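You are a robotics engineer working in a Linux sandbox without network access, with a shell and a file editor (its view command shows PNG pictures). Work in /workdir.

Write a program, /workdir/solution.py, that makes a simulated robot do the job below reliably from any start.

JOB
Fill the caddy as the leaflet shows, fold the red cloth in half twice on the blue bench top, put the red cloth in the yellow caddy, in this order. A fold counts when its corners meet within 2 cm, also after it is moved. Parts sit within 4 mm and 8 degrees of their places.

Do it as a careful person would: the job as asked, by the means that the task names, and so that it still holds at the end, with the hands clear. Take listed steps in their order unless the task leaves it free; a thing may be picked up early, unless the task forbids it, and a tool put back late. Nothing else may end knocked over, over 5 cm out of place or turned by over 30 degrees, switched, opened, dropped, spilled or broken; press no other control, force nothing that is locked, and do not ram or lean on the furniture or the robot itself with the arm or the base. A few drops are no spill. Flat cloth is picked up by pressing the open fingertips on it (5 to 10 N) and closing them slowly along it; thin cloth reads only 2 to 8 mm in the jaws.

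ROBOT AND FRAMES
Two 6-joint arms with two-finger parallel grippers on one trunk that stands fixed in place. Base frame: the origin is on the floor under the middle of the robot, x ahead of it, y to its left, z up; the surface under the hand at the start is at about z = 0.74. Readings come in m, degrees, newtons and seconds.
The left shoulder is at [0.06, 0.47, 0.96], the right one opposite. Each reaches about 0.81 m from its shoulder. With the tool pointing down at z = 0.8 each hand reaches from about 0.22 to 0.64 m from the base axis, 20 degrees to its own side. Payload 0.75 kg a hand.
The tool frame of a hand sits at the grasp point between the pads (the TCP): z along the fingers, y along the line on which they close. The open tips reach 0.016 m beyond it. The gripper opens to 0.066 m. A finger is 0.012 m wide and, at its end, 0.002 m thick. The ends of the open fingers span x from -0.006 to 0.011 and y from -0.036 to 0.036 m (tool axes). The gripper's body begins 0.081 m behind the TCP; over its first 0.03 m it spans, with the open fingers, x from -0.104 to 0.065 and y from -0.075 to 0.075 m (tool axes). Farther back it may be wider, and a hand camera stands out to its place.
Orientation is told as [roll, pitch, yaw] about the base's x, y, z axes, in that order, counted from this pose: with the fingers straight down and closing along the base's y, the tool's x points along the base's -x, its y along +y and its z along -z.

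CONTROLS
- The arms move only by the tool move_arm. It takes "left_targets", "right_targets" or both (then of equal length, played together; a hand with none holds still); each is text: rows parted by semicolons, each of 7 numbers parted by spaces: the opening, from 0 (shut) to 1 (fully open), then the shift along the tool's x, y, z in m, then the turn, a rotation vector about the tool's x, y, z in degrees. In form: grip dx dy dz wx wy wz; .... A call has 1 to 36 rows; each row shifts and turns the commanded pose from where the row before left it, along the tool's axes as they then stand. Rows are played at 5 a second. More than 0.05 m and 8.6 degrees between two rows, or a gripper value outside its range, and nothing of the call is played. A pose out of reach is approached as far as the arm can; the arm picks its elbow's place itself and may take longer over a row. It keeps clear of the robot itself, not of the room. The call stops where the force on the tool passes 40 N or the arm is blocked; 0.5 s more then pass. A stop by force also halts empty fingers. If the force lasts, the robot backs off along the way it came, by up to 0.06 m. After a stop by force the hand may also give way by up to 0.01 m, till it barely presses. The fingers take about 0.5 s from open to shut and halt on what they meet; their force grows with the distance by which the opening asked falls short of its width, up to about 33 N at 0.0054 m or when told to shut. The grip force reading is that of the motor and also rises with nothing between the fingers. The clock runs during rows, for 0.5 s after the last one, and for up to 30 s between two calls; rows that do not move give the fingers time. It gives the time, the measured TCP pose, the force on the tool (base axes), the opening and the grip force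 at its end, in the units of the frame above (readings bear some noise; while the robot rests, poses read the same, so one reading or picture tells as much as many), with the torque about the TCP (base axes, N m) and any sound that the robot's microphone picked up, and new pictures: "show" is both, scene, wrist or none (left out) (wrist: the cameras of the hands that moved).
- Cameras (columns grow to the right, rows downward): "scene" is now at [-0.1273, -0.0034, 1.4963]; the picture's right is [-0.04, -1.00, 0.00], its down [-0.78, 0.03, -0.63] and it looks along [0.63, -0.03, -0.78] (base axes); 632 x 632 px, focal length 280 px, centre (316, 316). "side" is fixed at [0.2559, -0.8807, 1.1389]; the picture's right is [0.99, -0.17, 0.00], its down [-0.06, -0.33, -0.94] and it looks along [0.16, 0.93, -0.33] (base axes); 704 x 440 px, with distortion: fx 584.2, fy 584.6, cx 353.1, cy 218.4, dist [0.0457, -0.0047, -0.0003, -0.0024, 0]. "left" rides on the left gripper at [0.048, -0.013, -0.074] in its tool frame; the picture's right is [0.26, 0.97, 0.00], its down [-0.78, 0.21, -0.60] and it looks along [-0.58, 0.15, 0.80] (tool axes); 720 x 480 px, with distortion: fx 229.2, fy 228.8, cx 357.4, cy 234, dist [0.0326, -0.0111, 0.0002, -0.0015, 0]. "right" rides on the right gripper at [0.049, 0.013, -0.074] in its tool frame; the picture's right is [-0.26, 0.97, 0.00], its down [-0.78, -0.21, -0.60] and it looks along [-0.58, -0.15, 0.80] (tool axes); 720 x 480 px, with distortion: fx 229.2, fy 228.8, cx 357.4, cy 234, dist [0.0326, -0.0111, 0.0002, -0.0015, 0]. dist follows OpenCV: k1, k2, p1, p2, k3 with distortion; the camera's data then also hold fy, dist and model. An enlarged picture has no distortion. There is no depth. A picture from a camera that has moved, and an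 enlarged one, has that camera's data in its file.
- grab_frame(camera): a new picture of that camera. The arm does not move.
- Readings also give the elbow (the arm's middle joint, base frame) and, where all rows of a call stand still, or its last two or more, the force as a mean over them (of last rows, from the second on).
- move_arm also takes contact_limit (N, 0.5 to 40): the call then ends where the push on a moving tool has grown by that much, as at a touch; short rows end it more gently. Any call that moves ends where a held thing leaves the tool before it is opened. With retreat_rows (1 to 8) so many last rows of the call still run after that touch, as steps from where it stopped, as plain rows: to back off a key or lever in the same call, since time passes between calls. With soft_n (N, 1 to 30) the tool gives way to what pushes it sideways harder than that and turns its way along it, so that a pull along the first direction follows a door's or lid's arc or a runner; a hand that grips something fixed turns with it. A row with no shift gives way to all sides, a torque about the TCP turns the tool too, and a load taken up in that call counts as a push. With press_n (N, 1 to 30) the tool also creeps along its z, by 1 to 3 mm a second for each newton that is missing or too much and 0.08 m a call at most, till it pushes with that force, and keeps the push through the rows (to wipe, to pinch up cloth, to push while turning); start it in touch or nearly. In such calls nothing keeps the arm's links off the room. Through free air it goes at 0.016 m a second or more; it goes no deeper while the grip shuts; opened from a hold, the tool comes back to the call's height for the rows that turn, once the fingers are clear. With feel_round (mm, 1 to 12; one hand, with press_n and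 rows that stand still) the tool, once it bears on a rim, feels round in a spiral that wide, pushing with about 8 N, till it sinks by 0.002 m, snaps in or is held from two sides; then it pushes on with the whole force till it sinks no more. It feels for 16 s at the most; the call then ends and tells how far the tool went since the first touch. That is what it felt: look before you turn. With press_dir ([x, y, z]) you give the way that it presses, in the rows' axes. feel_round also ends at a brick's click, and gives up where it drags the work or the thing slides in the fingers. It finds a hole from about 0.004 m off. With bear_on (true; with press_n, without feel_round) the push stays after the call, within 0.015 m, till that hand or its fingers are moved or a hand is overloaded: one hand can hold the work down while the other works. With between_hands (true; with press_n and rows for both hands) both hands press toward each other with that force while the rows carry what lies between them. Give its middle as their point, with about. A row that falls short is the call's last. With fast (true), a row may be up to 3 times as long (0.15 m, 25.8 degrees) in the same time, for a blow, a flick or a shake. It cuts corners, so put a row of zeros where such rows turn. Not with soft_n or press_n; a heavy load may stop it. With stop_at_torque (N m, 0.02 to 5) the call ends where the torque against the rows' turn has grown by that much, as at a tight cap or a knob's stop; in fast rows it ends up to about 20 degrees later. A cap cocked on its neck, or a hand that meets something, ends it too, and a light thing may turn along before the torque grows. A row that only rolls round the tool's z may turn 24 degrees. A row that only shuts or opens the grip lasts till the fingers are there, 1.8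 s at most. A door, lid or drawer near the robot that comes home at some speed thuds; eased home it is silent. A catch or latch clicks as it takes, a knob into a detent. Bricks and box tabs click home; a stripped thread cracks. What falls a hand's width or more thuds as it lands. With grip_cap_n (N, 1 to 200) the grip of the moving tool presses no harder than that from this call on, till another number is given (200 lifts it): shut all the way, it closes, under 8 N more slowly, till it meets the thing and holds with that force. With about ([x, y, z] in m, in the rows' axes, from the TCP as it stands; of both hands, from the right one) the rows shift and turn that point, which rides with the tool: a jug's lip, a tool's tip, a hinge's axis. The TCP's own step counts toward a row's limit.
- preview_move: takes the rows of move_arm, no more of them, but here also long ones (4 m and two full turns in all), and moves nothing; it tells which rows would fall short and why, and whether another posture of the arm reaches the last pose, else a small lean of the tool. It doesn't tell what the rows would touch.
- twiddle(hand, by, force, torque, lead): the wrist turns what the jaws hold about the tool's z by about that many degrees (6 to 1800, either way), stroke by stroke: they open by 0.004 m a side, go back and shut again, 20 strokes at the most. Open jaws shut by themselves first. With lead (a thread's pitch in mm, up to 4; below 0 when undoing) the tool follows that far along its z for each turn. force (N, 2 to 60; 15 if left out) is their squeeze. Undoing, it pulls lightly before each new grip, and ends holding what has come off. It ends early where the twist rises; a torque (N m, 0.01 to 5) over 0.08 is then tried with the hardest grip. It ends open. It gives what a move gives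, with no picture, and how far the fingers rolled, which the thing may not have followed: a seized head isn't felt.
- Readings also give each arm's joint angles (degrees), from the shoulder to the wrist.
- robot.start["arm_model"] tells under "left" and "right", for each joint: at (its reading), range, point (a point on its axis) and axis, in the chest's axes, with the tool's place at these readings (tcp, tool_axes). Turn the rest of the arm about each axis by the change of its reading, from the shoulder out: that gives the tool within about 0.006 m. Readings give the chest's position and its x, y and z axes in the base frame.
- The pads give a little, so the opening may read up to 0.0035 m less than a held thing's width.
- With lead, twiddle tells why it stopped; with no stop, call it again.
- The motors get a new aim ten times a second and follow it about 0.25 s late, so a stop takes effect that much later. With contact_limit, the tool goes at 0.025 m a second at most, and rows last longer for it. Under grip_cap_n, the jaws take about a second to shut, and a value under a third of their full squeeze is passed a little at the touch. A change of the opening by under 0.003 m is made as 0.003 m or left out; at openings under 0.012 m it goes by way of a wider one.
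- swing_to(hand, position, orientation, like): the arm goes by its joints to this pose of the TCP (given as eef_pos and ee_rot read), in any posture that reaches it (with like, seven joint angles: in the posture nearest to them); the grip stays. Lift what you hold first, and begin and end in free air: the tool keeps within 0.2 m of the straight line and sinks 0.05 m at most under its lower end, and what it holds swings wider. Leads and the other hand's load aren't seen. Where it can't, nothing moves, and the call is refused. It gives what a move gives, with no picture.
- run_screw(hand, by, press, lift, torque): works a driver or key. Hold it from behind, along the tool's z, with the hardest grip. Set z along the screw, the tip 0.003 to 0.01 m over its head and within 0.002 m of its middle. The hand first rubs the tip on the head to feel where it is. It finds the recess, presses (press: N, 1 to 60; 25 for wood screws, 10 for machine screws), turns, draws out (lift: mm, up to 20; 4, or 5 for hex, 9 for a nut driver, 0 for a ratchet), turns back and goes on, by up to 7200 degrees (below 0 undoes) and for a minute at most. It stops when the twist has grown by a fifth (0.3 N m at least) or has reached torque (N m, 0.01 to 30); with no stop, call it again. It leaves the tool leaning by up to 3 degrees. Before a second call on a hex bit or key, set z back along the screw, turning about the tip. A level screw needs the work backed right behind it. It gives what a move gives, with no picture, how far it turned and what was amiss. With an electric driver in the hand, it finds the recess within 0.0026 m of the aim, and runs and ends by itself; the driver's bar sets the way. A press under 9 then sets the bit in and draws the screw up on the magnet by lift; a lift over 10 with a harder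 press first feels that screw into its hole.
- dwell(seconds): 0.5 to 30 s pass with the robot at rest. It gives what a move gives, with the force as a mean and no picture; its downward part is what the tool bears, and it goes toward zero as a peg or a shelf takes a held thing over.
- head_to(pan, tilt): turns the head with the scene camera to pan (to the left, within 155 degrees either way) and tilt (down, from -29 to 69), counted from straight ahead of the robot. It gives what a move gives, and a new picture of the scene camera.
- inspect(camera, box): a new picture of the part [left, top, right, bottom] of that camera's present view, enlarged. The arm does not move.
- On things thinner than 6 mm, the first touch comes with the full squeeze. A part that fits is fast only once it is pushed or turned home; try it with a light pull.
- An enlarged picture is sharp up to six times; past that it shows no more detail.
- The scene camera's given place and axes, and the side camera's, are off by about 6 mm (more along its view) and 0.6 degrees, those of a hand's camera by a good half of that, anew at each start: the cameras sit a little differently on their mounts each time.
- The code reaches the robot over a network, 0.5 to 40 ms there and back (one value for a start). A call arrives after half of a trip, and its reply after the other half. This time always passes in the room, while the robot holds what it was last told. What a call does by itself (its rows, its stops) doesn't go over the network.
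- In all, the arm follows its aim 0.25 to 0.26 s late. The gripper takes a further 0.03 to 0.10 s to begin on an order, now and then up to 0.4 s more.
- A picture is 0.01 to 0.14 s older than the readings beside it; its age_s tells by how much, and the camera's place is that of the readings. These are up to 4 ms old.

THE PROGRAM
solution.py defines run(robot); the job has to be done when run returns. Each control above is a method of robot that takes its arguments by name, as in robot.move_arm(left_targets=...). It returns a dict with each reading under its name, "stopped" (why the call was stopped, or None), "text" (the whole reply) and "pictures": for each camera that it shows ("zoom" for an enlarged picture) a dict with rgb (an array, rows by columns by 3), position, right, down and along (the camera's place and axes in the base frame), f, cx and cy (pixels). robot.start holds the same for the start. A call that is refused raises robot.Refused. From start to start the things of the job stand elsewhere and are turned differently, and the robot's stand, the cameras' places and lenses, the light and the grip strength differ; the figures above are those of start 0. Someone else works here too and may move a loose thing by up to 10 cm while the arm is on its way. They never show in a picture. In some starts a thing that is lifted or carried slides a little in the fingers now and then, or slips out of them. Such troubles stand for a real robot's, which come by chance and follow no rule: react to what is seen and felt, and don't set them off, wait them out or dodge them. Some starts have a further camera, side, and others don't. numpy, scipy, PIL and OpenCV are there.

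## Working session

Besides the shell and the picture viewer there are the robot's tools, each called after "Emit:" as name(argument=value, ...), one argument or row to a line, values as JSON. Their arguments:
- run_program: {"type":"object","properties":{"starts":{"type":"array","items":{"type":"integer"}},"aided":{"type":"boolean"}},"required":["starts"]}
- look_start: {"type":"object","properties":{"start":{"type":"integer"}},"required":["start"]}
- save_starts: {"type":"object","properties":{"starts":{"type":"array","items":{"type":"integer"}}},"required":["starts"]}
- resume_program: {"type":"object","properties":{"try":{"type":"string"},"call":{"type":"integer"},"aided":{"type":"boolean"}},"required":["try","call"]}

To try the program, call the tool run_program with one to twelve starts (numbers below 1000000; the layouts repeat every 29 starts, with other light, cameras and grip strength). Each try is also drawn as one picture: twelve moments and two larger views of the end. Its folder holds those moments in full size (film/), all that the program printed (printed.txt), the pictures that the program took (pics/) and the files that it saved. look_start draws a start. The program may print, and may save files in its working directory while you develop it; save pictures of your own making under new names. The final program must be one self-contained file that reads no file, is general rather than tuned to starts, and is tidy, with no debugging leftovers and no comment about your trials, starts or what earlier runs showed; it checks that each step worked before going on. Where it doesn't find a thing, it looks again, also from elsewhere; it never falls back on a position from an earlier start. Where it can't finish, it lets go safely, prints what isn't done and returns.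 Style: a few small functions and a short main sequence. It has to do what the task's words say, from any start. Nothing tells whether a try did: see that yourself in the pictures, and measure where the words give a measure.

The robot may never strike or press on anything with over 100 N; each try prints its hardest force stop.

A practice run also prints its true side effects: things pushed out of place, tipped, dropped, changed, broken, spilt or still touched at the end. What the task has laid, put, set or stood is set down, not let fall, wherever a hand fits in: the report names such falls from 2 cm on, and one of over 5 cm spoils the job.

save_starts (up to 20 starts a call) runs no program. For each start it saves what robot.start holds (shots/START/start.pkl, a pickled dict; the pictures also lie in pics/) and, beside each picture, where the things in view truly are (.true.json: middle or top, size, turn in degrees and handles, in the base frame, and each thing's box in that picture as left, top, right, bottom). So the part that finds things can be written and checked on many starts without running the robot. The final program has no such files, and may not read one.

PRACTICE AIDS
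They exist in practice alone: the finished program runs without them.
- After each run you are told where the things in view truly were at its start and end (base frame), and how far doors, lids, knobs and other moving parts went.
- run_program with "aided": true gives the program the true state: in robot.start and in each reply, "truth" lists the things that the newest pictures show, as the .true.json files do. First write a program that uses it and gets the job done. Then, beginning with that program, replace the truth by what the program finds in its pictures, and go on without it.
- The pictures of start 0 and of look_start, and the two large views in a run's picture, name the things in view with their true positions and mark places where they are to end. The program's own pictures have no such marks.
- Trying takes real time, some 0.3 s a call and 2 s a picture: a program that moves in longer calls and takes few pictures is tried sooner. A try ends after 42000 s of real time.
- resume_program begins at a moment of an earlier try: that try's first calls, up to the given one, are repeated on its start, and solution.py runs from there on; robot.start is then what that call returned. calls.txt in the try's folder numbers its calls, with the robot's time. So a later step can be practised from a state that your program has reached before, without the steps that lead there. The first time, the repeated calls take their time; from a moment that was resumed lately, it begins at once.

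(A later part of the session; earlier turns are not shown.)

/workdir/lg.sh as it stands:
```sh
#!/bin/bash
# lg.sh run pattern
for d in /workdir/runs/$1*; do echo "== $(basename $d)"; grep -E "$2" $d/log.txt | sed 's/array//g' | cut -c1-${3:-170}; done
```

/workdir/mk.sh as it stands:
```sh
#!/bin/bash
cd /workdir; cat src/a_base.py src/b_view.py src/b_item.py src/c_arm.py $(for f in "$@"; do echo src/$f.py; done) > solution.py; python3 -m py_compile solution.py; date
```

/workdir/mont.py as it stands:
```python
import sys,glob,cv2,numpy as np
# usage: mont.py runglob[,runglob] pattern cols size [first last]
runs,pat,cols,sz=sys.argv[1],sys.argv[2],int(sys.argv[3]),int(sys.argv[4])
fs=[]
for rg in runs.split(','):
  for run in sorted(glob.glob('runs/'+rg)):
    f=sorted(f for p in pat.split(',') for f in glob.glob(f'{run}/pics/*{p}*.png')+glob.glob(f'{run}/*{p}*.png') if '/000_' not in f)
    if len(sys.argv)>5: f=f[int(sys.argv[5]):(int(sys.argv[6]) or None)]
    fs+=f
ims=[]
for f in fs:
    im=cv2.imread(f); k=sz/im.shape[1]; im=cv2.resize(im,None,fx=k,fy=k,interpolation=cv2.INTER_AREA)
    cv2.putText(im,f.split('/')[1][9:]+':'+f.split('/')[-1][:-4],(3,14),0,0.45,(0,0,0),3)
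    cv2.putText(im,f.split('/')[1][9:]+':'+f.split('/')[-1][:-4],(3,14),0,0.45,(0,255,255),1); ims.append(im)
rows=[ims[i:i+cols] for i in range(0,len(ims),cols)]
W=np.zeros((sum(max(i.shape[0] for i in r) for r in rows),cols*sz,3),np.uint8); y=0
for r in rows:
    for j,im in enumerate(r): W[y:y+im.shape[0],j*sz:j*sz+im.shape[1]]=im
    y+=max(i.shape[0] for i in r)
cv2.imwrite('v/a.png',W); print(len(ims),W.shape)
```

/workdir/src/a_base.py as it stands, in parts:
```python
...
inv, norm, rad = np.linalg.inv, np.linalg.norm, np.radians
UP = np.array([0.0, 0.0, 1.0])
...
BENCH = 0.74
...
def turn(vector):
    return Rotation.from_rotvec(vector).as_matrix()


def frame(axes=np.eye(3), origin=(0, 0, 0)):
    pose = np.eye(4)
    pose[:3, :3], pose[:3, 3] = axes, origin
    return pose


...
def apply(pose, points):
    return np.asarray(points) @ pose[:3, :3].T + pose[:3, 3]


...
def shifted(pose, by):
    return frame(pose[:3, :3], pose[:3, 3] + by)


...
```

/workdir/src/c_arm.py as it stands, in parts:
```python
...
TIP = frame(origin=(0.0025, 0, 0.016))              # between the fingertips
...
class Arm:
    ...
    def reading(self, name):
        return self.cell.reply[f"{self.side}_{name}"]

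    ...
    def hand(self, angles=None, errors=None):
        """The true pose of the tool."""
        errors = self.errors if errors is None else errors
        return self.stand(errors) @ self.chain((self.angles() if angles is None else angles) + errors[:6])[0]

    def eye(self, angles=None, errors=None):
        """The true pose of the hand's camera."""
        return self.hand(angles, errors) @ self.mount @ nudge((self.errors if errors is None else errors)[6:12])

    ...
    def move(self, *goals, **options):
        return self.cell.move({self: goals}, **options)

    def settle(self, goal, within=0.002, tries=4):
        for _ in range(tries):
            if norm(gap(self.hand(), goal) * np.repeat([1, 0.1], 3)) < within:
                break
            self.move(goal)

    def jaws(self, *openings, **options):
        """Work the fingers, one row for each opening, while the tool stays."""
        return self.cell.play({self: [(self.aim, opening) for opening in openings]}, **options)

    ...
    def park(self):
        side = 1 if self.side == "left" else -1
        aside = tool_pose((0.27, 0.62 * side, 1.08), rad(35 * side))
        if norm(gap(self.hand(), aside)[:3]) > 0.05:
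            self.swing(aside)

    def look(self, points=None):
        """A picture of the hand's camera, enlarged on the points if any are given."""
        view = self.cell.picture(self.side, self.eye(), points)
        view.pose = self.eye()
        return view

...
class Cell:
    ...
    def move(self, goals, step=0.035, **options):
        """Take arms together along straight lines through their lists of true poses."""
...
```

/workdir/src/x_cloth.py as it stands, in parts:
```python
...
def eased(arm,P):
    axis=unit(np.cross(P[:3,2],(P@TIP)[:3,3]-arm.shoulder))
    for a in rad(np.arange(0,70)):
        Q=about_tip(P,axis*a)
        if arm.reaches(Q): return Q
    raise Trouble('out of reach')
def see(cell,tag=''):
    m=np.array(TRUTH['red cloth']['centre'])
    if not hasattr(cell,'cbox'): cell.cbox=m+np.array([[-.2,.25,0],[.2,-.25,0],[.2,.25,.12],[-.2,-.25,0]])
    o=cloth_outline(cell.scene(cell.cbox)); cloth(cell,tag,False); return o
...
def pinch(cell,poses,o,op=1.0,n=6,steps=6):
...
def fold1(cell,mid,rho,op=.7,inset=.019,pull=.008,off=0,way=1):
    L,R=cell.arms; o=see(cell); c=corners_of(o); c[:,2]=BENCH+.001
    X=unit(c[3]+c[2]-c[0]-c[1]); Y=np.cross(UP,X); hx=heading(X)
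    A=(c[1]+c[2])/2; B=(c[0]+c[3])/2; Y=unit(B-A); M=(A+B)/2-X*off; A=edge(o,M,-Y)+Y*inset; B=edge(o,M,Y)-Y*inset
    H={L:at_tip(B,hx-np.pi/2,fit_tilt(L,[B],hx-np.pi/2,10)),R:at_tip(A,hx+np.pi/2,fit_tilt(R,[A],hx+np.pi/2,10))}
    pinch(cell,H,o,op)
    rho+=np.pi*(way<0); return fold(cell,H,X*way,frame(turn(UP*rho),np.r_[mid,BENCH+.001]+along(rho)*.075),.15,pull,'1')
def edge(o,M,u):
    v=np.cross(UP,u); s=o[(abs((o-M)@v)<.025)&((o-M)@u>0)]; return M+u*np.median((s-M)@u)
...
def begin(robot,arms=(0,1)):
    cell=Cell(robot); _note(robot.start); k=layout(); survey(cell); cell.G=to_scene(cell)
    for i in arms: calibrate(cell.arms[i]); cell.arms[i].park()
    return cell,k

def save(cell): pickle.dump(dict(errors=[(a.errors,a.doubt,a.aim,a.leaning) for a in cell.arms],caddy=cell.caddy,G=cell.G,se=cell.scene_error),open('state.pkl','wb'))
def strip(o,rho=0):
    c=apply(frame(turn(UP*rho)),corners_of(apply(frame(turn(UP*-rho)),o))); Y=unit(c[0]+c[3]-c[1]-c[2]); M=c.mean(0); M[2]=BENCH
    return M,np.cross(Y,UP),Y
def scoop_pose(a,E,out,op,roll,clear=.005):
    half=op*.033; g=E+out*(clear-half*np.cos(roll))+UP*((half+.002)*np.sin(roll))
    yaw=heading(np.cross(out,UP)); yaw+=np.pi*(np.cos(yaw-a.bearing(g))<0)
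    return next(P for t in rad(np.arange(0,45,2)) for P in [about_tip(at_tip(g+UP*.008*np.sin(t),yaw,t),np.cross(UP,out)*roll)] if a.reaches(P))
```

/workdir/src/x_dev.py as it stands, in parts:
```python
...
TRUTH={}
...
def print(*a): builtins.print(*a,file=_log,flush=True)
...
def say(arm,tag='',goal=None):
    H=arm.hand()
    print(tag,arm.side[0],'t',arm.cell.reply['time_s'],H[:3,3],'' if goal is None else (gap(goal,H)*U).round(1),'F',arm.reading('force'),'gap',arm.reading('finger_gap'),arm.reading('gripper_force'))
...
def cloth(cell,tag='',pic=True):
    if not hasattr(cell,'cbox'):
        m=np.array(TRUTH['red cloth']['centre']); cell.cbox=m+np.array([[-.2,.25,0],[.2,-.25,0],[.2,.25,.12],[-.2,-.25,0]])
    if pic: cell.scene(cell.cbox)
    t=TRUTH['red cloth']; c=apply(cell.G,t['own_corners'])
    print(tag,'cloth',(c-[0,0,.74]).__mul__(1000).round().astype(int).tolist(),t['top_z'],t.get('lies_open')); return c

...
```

```bash
cd /workdir; cat runs/023_start21/log.txt | cut -c1-260; ls runs/023_start21 runs/023_start21/pics; cat shots/0/pics/000_scene.true.json | head -c 3000
```

```text
calib left 230
calib left 236
calib left 264
calib left 282
calib right 270
calib right 314
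calib right 176
calib right 254
 cloth [[213, 262, 1], [242, -119, 2], [541, -105, 1], [512, 275, 1]] 0.743 1.0
sight left 109 170 [-0.6 -1.8 -2.1  0.4 -0.2  0.1]
sight right 118 170 [-4.6  2.9  0.1 -0.1  0.1  0.1]
press r t 36.4 [ 0.39  -0.101  0.757] [ 0.2 -1.5 -0.2  0.  -0.2 -0.2] F [5.5, 7.1, 17.4] gap 0.0461 0.1
press l t 46.5 [0.365 0.245 0.757] [-2.1  1.6  0.1 -0.   0.  -0.1] F [4.3, -4.6, 16.3] gap 0.0461 0.0
shut l t 54.4 [0.364 0.245 0.757] [-2.8  2.   0.1  0.1  0.1 -0.4] F [0.2, -1.3, 16.0] gap 0.007 5.0
shut r t 54.4 [ 0.389 -0.101  0.757] [-0.8 -1.4 -0.3 -0.3 -0.2 -0. ] F [-1.9, -1.5, 14.0] gap 0.0026 26.8
1up cloth [[487, 267, 41], [481, -115, 42], [483, -126, 45], [493, 256, 40]] 0.931 0.12
[0.0019, 0.0026]
1done cloth [[430, 270, 1], [434, -112, 1], [434, -124, 2], [436, 259, 2]] 0.759 0.55
sight left 61 136 [ 0.5 -1.  -0.6 -0.1 -0.  -0. ]
press l t 82.2 [0.367 0.244 0.757] [ 2.5 -2.  -0.9  0.1 -0.2  0.1] F [1.5, -0.8, 11.8] gap 0.0397 0.2
shut l t 84.4 [0.368 0.245 0.758] [ 3.5 -0.3 -0.1  0.2 -0.   0.2] F [-6.3, 6.5, 16.0] gap 0.0083 21.6
0.6 5 lifted cloth [[419, 246, 103], [436, -84, 1], [438, -93, 2], [425, 250, 112]] 0.862 0.45
0.0029
after cloth [[422, 301, 1], [436, -70, 1], [438, -80, 2], [428, 302, 2]] 0.759 0.52
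sight right 52 135 [ 0.1 -0.4 -0.1 -0.1  0.1  0. ]
press r t 103.2 [ 0.371 -0.051  0.758] [ 0.8  1.6 -0.6  0.3 -0.4  1. ] F [1.1, 4.4, 9.5] gap 0.0653 0.0
shut r t 106.2 [ 0.371 -0.054  0.757] [ 0.6 -1.5 -1.4 -0.1 -0.2  0.8] F [-1.3, -1.8, 11.4] gap 0.0022 32.5
1 4 lifted cloth [[423, 291, 1], [437, -85, 1], [424, -57, 111], [431, 281, 2]] 0.866 0.47
0.0022
after cloth [[422, 281, 1], [440, -93, 1], [430, -110, 1], [430, 271, 2]] 0.761 0.52
runs/023_start21:
calls.txt
film
film.png
log.txt
pics
printed.txt
solution.py
state.pkl

runs/023_start21/pics:
000_left.json
000_left.png
000_right.json
000_right.png
000_scene.json
000_scene.png
000_side.json
000_side.png
003_scene.json
003_scene.png
004_zoom.json
004_zoom.png
006_left.json
006_left.png
009_zoom.json
009_zoom.png
011_zoom.json
011_zoom.png
013_zoom.json
013_zoom.png
017_right.json
017_right.png
019_zoom.json
019_zoom.png
021_zoom.json
021_zoom.png
024_zoom.json
024_zoom.png
026_zoom.json
026_zoom.png
029_left.json
029_left.png
034_right.json
034_right.png
056_zoom.json
056_zoom.png
064_zoom.json
064_zoom.png
068_left.json
068_left.png
076_left.json
076_left.png
080_left.json
080_left.png
081_zoom.json
081_zoom.png
088_zoom.json
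088_zoom.png
091_right.json
091_right.png
098_right.json
098_right.png
103_right.json
103_right.png
104_zoom.json
104_zoom.png
110_zoom.json
110_zoom.png
{"time_s": 0.0, "things": [{"name": "red capped bottle", "centre": [0.466, -0.406, 0.782], "size": [0.035, 0.035, 0.085], "yaw": 95.0, "tilt": 0, "foot_top_z": [0.74, 0.825], "box": [418, 297, 435, 320]}, {"name": "green capped bottle", "centre": [0.276, -0.023, 0.782], "size": [0.035, 0.035, 0.085], "yaw": 20.0, "tilt": 0, "foot_top_z": [0.74, 0.825], "box": [310, 352, 322, 376]}, {"name": "blue capped bottle", "centre": [0.278, -0.134, 0.782], "size": [0.035, 0.035, 0.085], "yaw": -75.0, "tilt": 0, "foot_top_z": [0.74, 0.825], "box": [347, 350, 361, 373]}, {"name": "purple capped bottle", "centre": [0.255, -0.233, 0.782], "size": [0.035, 0.035, 0.085], "yaw": -173.0, "tilt": 0, "foot_top_z": [0.74, 0.825], "box": [380, 355, 397, 379]}, {"name": "small spirit bottle", "centre": [0.432, -0.023, 0.785], "size": [0.025, 0.025, 0.089], "yaw": -126.0, "tilt": 0, "foot_top_z": [0.74, 0.829], "box": [309, 310, 317, 332]}, {"name": "thermometer case", "centre": [0.602, 0.0, 0.807], "size": [0.016, 0.016, 0.125], "yaw": -98.0, "tilt": 0, "foot_top_z": [0.745, 0.87], "box": [302, 265, 307, 289]}, {"name": "black labelling marker", "centre": [0.609, 0.048, 0.807], "size": [0.016, 0.016, 0.125], "yaw": -98.0, "tilt": 0, "foot_top_z": [0.745, 0.87], "box": [288, 264, 294, 288]}, {"name": "red cloth", "centre": [0.384, 0.258, 0.741], "corners": [[0.553, 0.086, 0.741], [0.503, 0.464, 0.741], [0.206, 0.435, 0.741], [0.256, 0.056, 0.742]], "top_z": 0.743, "own_corners": [[0.206, 0.435, 0.741], [0.256, 0.056, 0.742], [0.553, 0.086, 0.741], [0.503, 0.464, 0.741]], "lies_open": 1.0, "box": [155, 303, 289, 395]}, {"name": "blue bench top",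 "top": [0.56, 0.105, 0.74], "size": [1.23, 0.7], "yaw": -90.0}, {"name": "yellow caddy", "top": [0.455, -0.172, 0.745], "size": [0.196, 0.24], "yaw": -90.0}, {"name": "yellow caddy", "centre": [0.455, -0.2, 0.757], "size": [0.26, 0.248, 0.034], "yaw": -90.0, "tilt": 0, "foot_top_z": [0.74, 0.774], "box": [325, 288, 414, 354]}, {"name": "pen stand", "centre": [0.606, 0.024, 0.755], "size": [0.09, 0.044, 0.03], "yaw": -98.0, "tilt": 0, "foot_top_z": [0.74, 0.77], "box": [286, 282, 311, 297]}]}
```

View /workdir/start0/pics/000_scene.png

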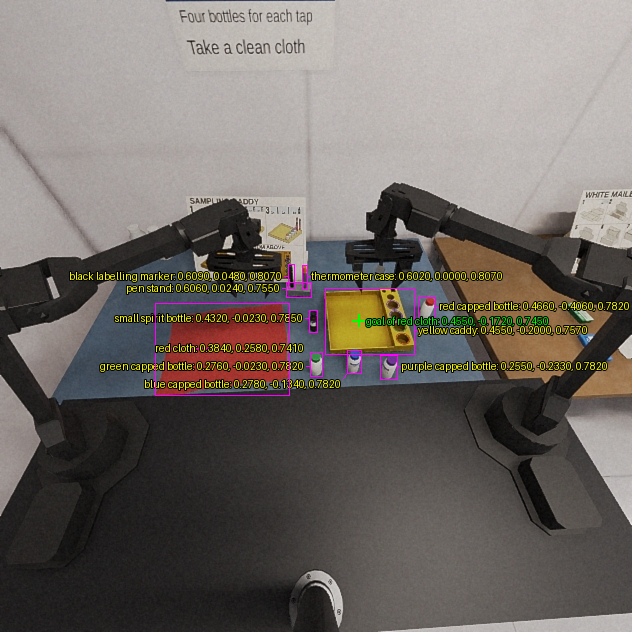

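```bash
cd /workdir; grep -n -o -E ".{0,80}(press_n|press\().{0,80}" src/e*.py src/xlib.py | cut -c1-220; cat src/e6.py | cut -c1-260; ls runs | tr '\n' ' '
```

```text
src/e1.py:14:    r=b.go(h,[(None,None,0.7)]*5,press_n=7,show='wrist'); b.say(h,'press'); print(r['text'][:300])
src/e1.py:15:    r=b.go(h,[(None,None,x) for x in np.linspace(0.65,0,10)]+[(None,None,0)]*2,press_n=7,show='wrist'); b.say(h,'shut'); print(r['text'][:300])
src/e14.py:9:            a.swing(shifted(P,UP*.1)); a.jaws(op); light=a.press(P,3); a.look()
src/e2.py:5:    b.go(h,[(None,None,op)]*3,press_n=n); b.say(h,'press')
src/e2.py:6:b.go(h,[(None,None,x) for x in np.linspace(op,0,steps+1)[1:]]+[(None,None,0)]*2,press_n=n,show='wrist'); b.say(h,'shut')
src/e4.py:7:    arm.jaws(op,op,op,press_n=n,press_dir=d); say(arm,'press',P)
src/e4.py:8:    arm.jaws(*np.linspace(op,0,steps+1)[1:],0,0,press_n=n,press_dir=d,show='wrist'); say(arm,'shut',P)
src/e5.py:10:a.aim,op)]*3+[(a.aim,o) for o in np.linspace(op,0,steps+1)[1:]] for a in poses},press_n=n)
src/e6.py:11:        a.jaws(*[op]*14,*np.linspace(op,0,steps+1)[1:],press_n=n,press_dir=list(-P[2,:3])); say(a,'shut',P)
src/xlib.py:49:        if r['stopped'] or 'press_n' in kw: s.cmd[h]=s.pose(h)
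TIP=frame(origin=(0.0025,0,0.016))
def at_tip(point,yaw,tilt=0): return tool_pose(point,yaw,tilt)@inv(TIP)
def fit_tilt(arm,pts,yaw,lo=0):
    return next(t for t in rad(np.arange(lo,70,2)) if all(arm.reaches(at_tip(p,yaw,t),.58) for p in pts))
def pinch(cell,poses,op=1.0,n=7,steps=6):
    for a,P in poses.items(): a.swing(shifted(P,UP*.1))
    cell.play({a:[(a.aim,op)] for a in poses})
    cell.move({a:[shifted(P,UP*.015)] for a,P in poses.items()})
    for a,P in poses.items(): a.settle(shifted(P,UP*.01))
    for a,P in poses.items():
        a.jaws(*[op]*14,*np.linspace(op,0,steps+1)[1:],press_n=n,press_dir=list(-P[2,:3])); say(a,'shut',P)
    return {a:a.hand() for a in poses}
def rolled(P,d,u=None,roll=0):
    T=P@TIP
    return frame((np.eye(3) if u is None else turn(np.cross(UP,u)*roll))@T[:3,:3],T[:3,3]+d)@inv(TIP)
def lay(cell,H,shift,u,L,roll):
    """lift by L, shift, and lay down while moving along u"""
    cell.move({a:[rolled(P,UP*L*.5),rolled(P,UP*(L+.015))] for a,P in H.items()},step=.02)
    cell.move({a:[rolled(P,UP*(L+.015)+shift)] for a,P in H.items()},step=.02); cloth(cell,'up'); print([a.reading('finger_gap') for a in H]); cell.call('grab_frame',camera='side')
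    path={a:[rolled(P,shift+u*(L*s)+UP*(.006+(L-.02)*(1-s)),u,roll*s) for s in np.linspace(0,1,6)] for a,P in H.items()}
    cell.move(path,step=.02); cloth(cell,'down')
    cell.play({a:[(a.aim,.15),(a.aim,.3)] for a in H})
    cell.move({a:[shifted(p[-1],u*.02+UP*.02),shifted(p[-1],u*.02+UP*.12)] for a,p in path.items()},step=.02)
    for a in H: a.park()
    return cloth(cell,'end')
@guarded
def run(robot):
    cell=Cell(robot); _note(robot.start); k=layout(); survey(cell); cell.G=to_scene(cell)
    L,R=cell.arms
    for a in cell.arms: calibrate(a); a.park()
    c=cloth(cell); c[:,2]=BENCH
    X=unit(c[3]+c[2]-c[0]-c[1]); Y=np.cross(UP,X); hx=heading(X)
    op,inset={7:(1,.025),21:(.7,.025),9:(1,.05),16:(.7,.05)}[k]
    A=(c[1]+c[2])/2+Y*inset; B=(c[0]+c[3])/2-Y*inset; M=(A+B)/2; shift=X*(.45-M[0])
    H=pinch(cell,{L:at_tip(B,hx-np.pi/2,fit_tilt(L,[B+shift+UP*.17],hx-np.pi/2)),R:at_tip(A,hx+np.pi/2,fit_tilt(R,[A+shift+UP*.17],hx+np.pi/2))},op)
    c=lay(cell,H,shift,-X,.15,rad(20)); c[:,2]=BENCH
    M=c.mean(0)-X*.07
    H=pinch(cell,{R:at_tip(M,hx,fit_tilt(R,[M+UP*.2],hx))} if k in (7,21) else {L:at_tip(M,hx,fit_tilt(L,[M+UP*.2],hx))},1)
    if k in (7,21): lay(cell,H,Y*.02,-Y,.19,rad(20))
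    else: lay(cell,H,-Y*.02,Y,.19,rad(20))
003_start0 004_start1 004_start13 004_start15 004_start17 004_start2 004_start21 004_start23 004_start28 004_start3 004_start4 004_start6 004_start8 005_start8 006_start8 007_start13 007_start33 007_start4 008_start8 009_start0 009_start1 009_start12 009_start2 009_start21 009_start4 009_start7 010_start16 010_start21 010_start7 010_start9 011_start12 011_start16 011_start19 011_start22 012_start12 012_start16 012_start19 012_start22 013_start21 013_start23 014_start21 014_start23 015_start1 015_start21 015_start4 016_start1 016_start21 016_start4 016_start8 017_start4 017_start40 017_start41 017_start42 017_start43 017_start44 017_start45 017_start46 017_start47 017_start8 018_start4 018_start41 018_start44 018_start45 018_start47 018_start8 019_start4 019_start41 019_start42 019_start44 019_start45 019_start8 020_start42 020_start44 020_start48 020_start49 020_start50 020_start51 021_start12 021_start21 021_start6 021_start7 022_start12 022_start21 022_start6 022_start7 023_start12 023_start19 023_start21 023_start6 
```

```bash
cd /workdir; python3 mont.py '023_start21' 064_zoom,076_left,080_left,081_zoom,088_zoom,098_right 3 640
```

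```text
6 (1280, 1920, 3)
```

View /workdir/v/a.png

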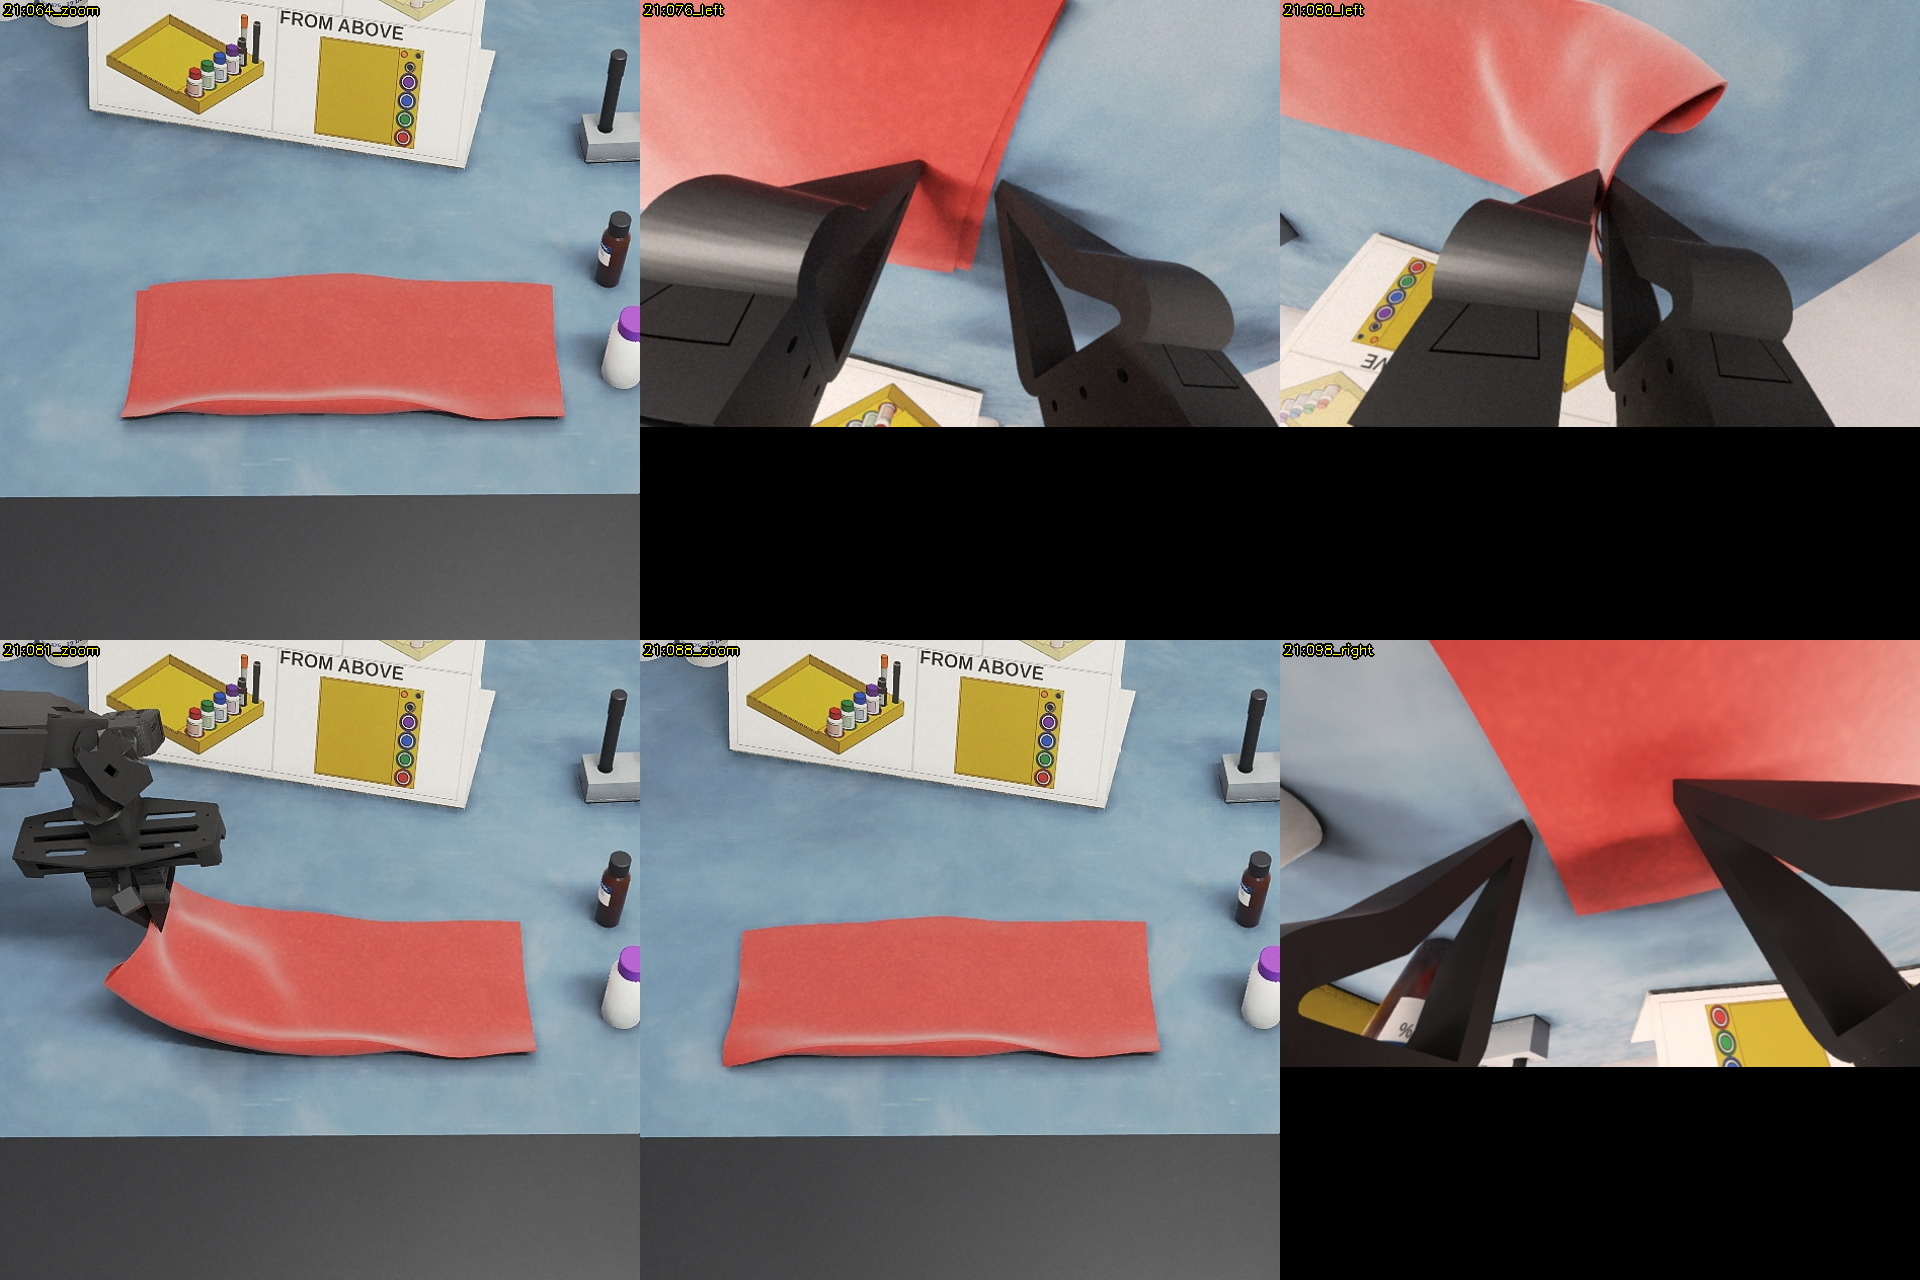

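```bash
cd /workdir; cat t18.py; python3 t18.py; for r in 021 022 023; do ./lg.sh $r '1done|^ cloth' 130; done; grep -n "fold1(" runs/021_start12/solution.py runs/022_start12/solution.py | cut -c1-250
```

```text
import re,glob,numpy as np,json
for d in sorted(glob.glob('runs/01[12]_*')+glob.glob('runs/02[1-9]_*')):
    L=open(d+'/log.txt').read().split('\n')
    cl=[np.array(json.loads(re.search(r'\[\[.*\]\]',l).group())) for l in L if ' cloth [[' in l]
    if len(cl)<3: continue
    out=d[5:].ljust(12)
    for s,(n,f) in (('l',(0,3)),('r',(1,2))):
        c=cl[0][:,:2].astype(float); X=c[2]+c[3]-c[0]-c[1]; X/=np.linalg.norm(X); Y=np.array([-X[1],X[0]]); m=(c[n]+c[f])/2
        for tag in ('press','shut'):
            l=next(l for l in L if l.startswith(f'{tag} {s}')); v=[[float(x) for x in re.split('[ ,]+',g.strip())] for g in re.findall(r'\[([^\]]*)\]',l)]
            p=np.array(v[0][:2])*1e3-m; out+=f' {s}:({p@X:4.1f},{p@Y:5.1f})' if tag=='press' else f' {p@X:4.1f} roll {v[1][4]:4.1f} Fz {v[2][2]:4.1f}'
        out+=f' z {cl[1][n,2]:3d} {cl[1][f,2]:3d} d {np.linalg.norm(cl[2][n]-cl[2][f]):3.0f} |'
    print(out)
011_start12  l:( 0.0,-25.0) -0.0 roll  0.0 Fz 17.0 z  41  38 d  15 | r:(-1.9, 21.0) -3.9 roll -0.3 Fz 19.2 z  39  42 d  10 |
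011_start16  l:( 1.7,-22.9)  0.7 roll -0.3 Fz 17.0 z  46  41 d  15 | r:( 1.7, 25.7)  0.6 roll -0.5 Fz 14.9 z  33  41 d  10 |
011_start19  l:( 1.3,-16.5)  0.3 roll -0.1 Fz 10.6 z  51  46 d  14 | r:( 1.7, 15.5)  0.7 roll -0.1 Fz 12.8 z  47  46 d  11 |
011_start22  l:( 0.9,-34.3) -1.1 roll -0.1 Fz 15.0 z  44  41 d  14 | r:(-1.7, 27.3) -3.6 roll -0.8 Fz 15.5 z  42  46 d   9 |
012_start12  l:(-3.1,-22.1) -3.1 roll  0.1 Fz 18.2 z  41  39 d  13 | r:(-1.9, 22.0) -5.0 roll -0.4 Fz 19.0 z  39  41 d   8 |
012_start16  l:( 2.7,-23.9)  1.7 roll -0.3 Fz 17.3 z  42  39 d  13 | r:( 0.9, 22.6)  0.9 roll -0.2 Fz 12.4 z  37  39 d  10 |
012_start19  l:(-2.7,-23.5) -2.7 roll  0.1 Fz 14.6 z  46  43 d  14 | r:(-0.3, 19.5) -0.3 roll -0.2 Fz 17.9 z  39  42 d  10 |
012_start22  l:( 5.3,-26.7)  4.3 roll -0.5 Fz  3.9 z  53  54 d  18 | r:( 0.4, 18.1) -1.6 roll -1.1 Fz  0.9 z  62  68 d   9 |
021_start12  l:(-1.9,-24.6) -3.9 roll  0.1 Fz 16.7 z  43  40 d  18 | r:( 2.9, 26.6)  1.9 roll -0.6 Fz 14.9 z  52  79 d  47 |
021_start21  l:( 2.4,-23.6)  1.4 roll  0.0 Fz 17.6 z  40  36 d  19 | r:(-0.6, 21.0) -1.6 roll -0.2 Fz 16.5 z  40  42 d  14 |
021_start6   l:( 1.7,-25.7)  2.7 roll -0.5 Fz 10.9 z  43  41 d  35 | r:( 3.9, 25.8)  3.0 roll -0.3 Fz  9.3 z  59 117 d 162 |
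021_start7   l:(-0.2,-22.5) -1.2 roll -0.2 Fz  3.4 z  54  48 d  16 | r:( 1.1, 28.0)  0.0 roll  0.3 Fz  1.9 z  56  61 d  12 |
022_start12  l:(-1.1,-18.5) -2.1 roll -0.4 Fz 17.4 z  43  40 d  15 | r:(-3.6,  5.4) -3.6 roll -0.3 Fz 14.1 z  42  48 d  13 |
022_start21  l:( 3.7,-18.7)  1.7 roll -0.1 Fz 21.6 z  42  25 d  19 | r:(-1.3,  5.1) -1.3 roll -0.2 Fz 15.6 z  39  42 d  20 |
022_start6   l:( 2.2,-18.7)  3.1 roll -0.6 Fz  9.5 z  39  38 d  29 | r:( 2.8, 10.8)  0.9 roll -0.1 Fz 11.4 z  54  67 d  28 |
022_start7   l:( 4.8,-17.4)  5.7 roll -0.2 Fz 11.1 z  35  67 d  53 | r:(-0.6,  9.0) -2.6 roll -0.1 Fz 17.1 z  45  53 d  40 |
023_start12  l:(-0.0,-23.0) -1.0 roll -0.2 Fz 16.3 z  40  37 d  20 | r:( 1.7, 14.0) -0.3 roll -0.5 Fz  9.2 z  44  70 d  28 |
023_start19  l:(-1.7,-23.5) -1.7 roll  0.1 Fz 17.7 z  42  42 d  11 | r:(-1.4, 11.5) -2.4 roll -0.1 Fz 16.6 z  40  42 d  11 |
023_start21  l:( 1.4,-23.6)  0.4 roll  0.1 Fz 16.0 z  41  40 d  13 | r:(-1.0, 11.1) -2.0 roll -0.2 Fz 14.0 z  42  45 d  12 |
023_start6   l:( 1.3,-23.7)  1.2 roll -0.8 Fz 11.4 z  46  44 d  20 | r:( 2.6, 15.3)  2.7 roll -0.5 Fz 11.1 z  51  75 d  30 |
== 021_start12
 cloth [[267, 272, 1], [271, -110, 2], [570, -117, 1], [566, 265, 1]] 0.743 1.0
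1done cloth [[356, 236, 2], [377, -144, 2], [422, -157, 1], [359, 218, 1]] 0.768 0.53
== 021_start21
 cloth [[213, 261, 1], [242, -119, 2], [541, -105, 1], [512, 274, 1]] 0.743 1.0
1done cloth [[352, 264, 1], [347, -118, 3], [357, -127, 1], [351, 245, 1]] 0.758 0.54
== 021_start6
 cloth [[284, 208, 1], [323, -172, 2], [621, -150, 1], [581, 229, 1]] 0.743 1.0
1done cloth [[442, 208, 1], [317, -150, 2], [477, -174, 1], [431, 175, 1]] 0.772 0.51
== 021_start7
 cloth [[240, 250, 1], [247, -133, 2], [546, -137, 1], [539, 245, 1]] 0.743 1.0
1done cloth [[477, 222, 3], [242, -81, 4], [247, -91, 1], [481, 207, 1]] 0.761 0.53
== 022_start12
 cloth [[267, 272, 1], [271, -110, 2], [570, -117, 1], [566, 265, 1]] 0.743 1.0
1done cloth [[489, 235, 3], [222, -36, 3], [219, -49, 1], [485, 221, 1]] 0.758 0.55
== 022_start21
 cloth [[213, 262, 1], [242, -119, 2], [541, -105, 1], [512, 275, 1]] 0.743 1.0
1done cloth [[331, 281, 1], [326, -102, 3], [337, -119, 1], [330, 262, 1]] 0.764 0.52
== 022_start6
 cloth [[284, 208, 1], [323, -172, 2], [621, -150, 1], [581, 229, 1]] 0.743 1.0
1done cloth [[598, 182, 1], [264, -1, 3], [253, -27, 1], [571, 172, 1]] 0.758 0.54
== 022_start7
 cloth [[240, 250, 1], [247, -133, 2], [546, -137, 1], [539, 245, 1]] 0.743 1.0
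1done cloth [[645, 132, 1], [262, 125, 2], [262, 85, 1], [636, 80, 1]] 0.758 0.56
== 023_start12
 cloth [[267, 272, 1], [271, -110, 2], [569, -116, 1], [566, 266, 1]] 0.743 1.0
1done cloth [[438, 256, 1], [434, -124, 1], [413, -143, 1], [443, 237, 2]] 0.759 0.53
== 023_start19
 cloth [[258, 271, 1], [274, -111, 2], [573, -108, 1], [557, 274, 1]] 0.743 1.0
1done cloth [[438, 265, 1], [432, -117, 1], [434, -128, 2], [443, 255, 2]] 0.759 0.54
== 023_start21
 cloth [[213, 262, 1], [242, -119, 2], [541, -105, 1], [512, 275, 1]] 0.743 1.0
1done cloth [[430, 270, 1], [434, -112, 1], [434, -124, 2], [436, 259, 2]] 0.759 0.55
== 023_start6
 cloth [[284, 208, 1], [324, -173, 2], [621, -150, 1], [582, 229, 1]] 0.743 1.0
1done cloth [[436, 266, 1], [440, -114, 1], [417, -134, 1], [440, 246, 2]] 0.759 0.52
runs/021_start12/solution.py:826:def fold1(cell,mid,rho,op=.7,inset=.02,pull=.012,off=0):
runs/021_start12/solution.py:854:    o=fold1(cell,mid,rad(rho))
runs/022_start12/solution.py:828:def fold1(cell,mid,rho,op=.7,inset=.013,pull=.008,off=0):
runs/022_start12/solution.py:856:    o=fold1(cell,mid,rad(rho))
```

```bash
cd /workdir; cat >> src/x_cloth.py <<'E'

def spread(c): return int(round(1e3*max(norm(a-b) for a in c for b in c)))
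def scoop(cell,a,o,out_hint,op=.6,roll=5,clear=.005,n=7,side=0):
    M,X,Y=strip(o); out=max((X,-X,Y,-Y),key=lambda u:u@out_hint)
    E=edge(o,M+np.cross(UP,out)*side,out); P=scoop_pose(a,E,out,op,rad(roll),clear)
    print('scoop',a.side,E,out,'tilt',np.degrees(np.arccos(-P[2,2])).round())
    pinch(cell,{a:P},o,op,n); return P,out
def held_at(a,P,point,out,roll=0,yaw=0):
    """the scoop pose P with its tip at a point, rolled so that the wrist leads along -out*sign"""
    T=P@TIP; lean=np.arcsin(T[:3,2]@out)
    return eased(a,frame(turn(UP*yaw)@turn(np.cross(UP,out)*(lean+roll))@T[:3,:3],point)@inv(TIP))
def let_off(a,P,way,op=.35):
    a.jaws(op/2,op); a.move(eased(a,shifted(P,way*.025+UP*.015)),eased(a,shifted(P,way*.03+UP*.12)),step=.02); a.park()
def fold2A(cell,a,o,hint,apex=.12,tail=.027,drag=0):
    M,X,Y=strip(o); out=Y*np.sign(Y@hint); far=edge(o,M,-out)
    P,out=scoop(cell,a,o,out); S=(P@TIP)[:3,3]; S[2]=BENCH
    if drag: path=[(0,.02),(0,.1),(0,drag)]
    else: path=[(0,.015),(.025,.06),(.07,apex*.9),(.13,apex),(.19,apex)]
    a.move(*[held_at(a,P,S-out*s+UP*h,out) for s,h in path],step=.02)
    o2=see(cell,'mid'); a.look(); print('gap',a.reading('finger_gap'))
    c=apply(cell.G,TRUTH['red cloth']['own_corners']); low=c[[1,2]] if hint[1]>0 else c[[0,3]]; up=c[[0,3]] if hint[1]>0 else c[[1,2]]
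    tip=(a.hand()@TIP)[:3,3]; v=np.cross(UP,out); print('upper corners rel tip',(up-tip)@v*1e3,(up-tip)[:,2]*1e3)
    side=((up-tip)@v).mean(); goal=low.mean(0)-v*side+out*tail; goal[2]=BENCH
    d=goal-tip; d[2]=0; h0=tip[2]-BENCH
    path=[(.25,h0*.93,4),(.5,h0*.75,8),(.7,h0*.52,12),(.87,h0*.28,15),(1,.012,15)]
    poses=[held_at(a,P,goal-d*(1-s)+UP*h,out,-rad(r)) for s,h,r in path]
    a.move(*poses,step=.02); a.settle(poses[-1],.003,2); say(a,'laid',poses[-1]); a.look(); cloth(cell,'laid')
    let_off(a,poses[-1],-out)
    o=see(cell,'2done'); print('SPREAD2',spread(np.array(TRUTH['red cloth']['own_corners']))); return o
def relay(cell,a,o,hint,depth,flip=False,**k):
    """scoop an edge of the packet, hang it and lay it down again"""
    P,out=scoop(cell,a,o,hint,**k); S=(P@TIP)[:3,3]; S[2]=BENCH
    a.move(*[held_at(a,P,S-out*s*depth+UP*h*depth,out) for s,h in ((0,.1),(.1,.4),(.35,.75),(.7,.98),(.85,1.15))],step=.02)
    cloth(cell,'hang'); a.look(); print('gap',a.reading('finger_gap'))
    way=-out if flip else out; end=S-out*depth if flip else S; hang=depth-.025
    poses=[held_at(a,P,end-way*depth*(1-s)+UP*h,out,rad(15)*s*(way@out)) for s,h in ((0,hang+.03),(0,hang),(.2,hang-.012),(.4,hang*.72),(.6,hang*.48),(.8,hang*.25),(1,.012))]
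    a.move(*poses,step=.02); let_off(a,poses[-1],way)
    o=see(cell,'relaid'); print('SPREAD3',spread(np.array(TRUTH['red cloth']['own_corners']))); return o
E
cat > src/e15.py <<'E'
@guarded
def run(robot):
    cell,k=begin(robot); L,R=cell.arms; X,Y=np.eye(3)[:2]
    if k in (21,12,19):
        o=fold1(cell,(.39,.14),0,way=-1,off=.002); save(cell)
        o=fold2A(cell,L,o,Y)
        if k==21: o=relay(cell,R,o,-X,.15,clear=.012); o=relay(cell,L,o,Y,.19,clear=.008)
        if k==12: o=relay(cell,L,o,Y,.19,clear=.008); o=relay(cell,R,o,-X,.15,clear=.012)
        if k==19: o=relay(cell,R,o,-X,.15,clear=.012,op=.85); o=relay(cell,L,o,Y,.19,clear=.008,op=.85)
    else:
        o=fold1(cell,(.39,.16),0,way=1,off=.002); save(cell)
        o=fold2A(cell,L,o,-Y,drag=.17)
        if k==6: o=relay(cell,R,o,-Y,.19,clear=.008); o=relay(cell,R,o,X,.15,clear=.006)
        if k==16: o=relay(cell,R,o,-Y,.19,clear=.008,op=.85); o=relay(cell,R,o,-X,.15)
        if k==22: o=relay(cell,R,o,-X,.15); o=relay(cell,R,o,-Y,.19,clear=.008)
E
./mk.sh x_dev x_cloth e15
```

```text
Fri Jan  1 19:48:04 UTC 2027
```

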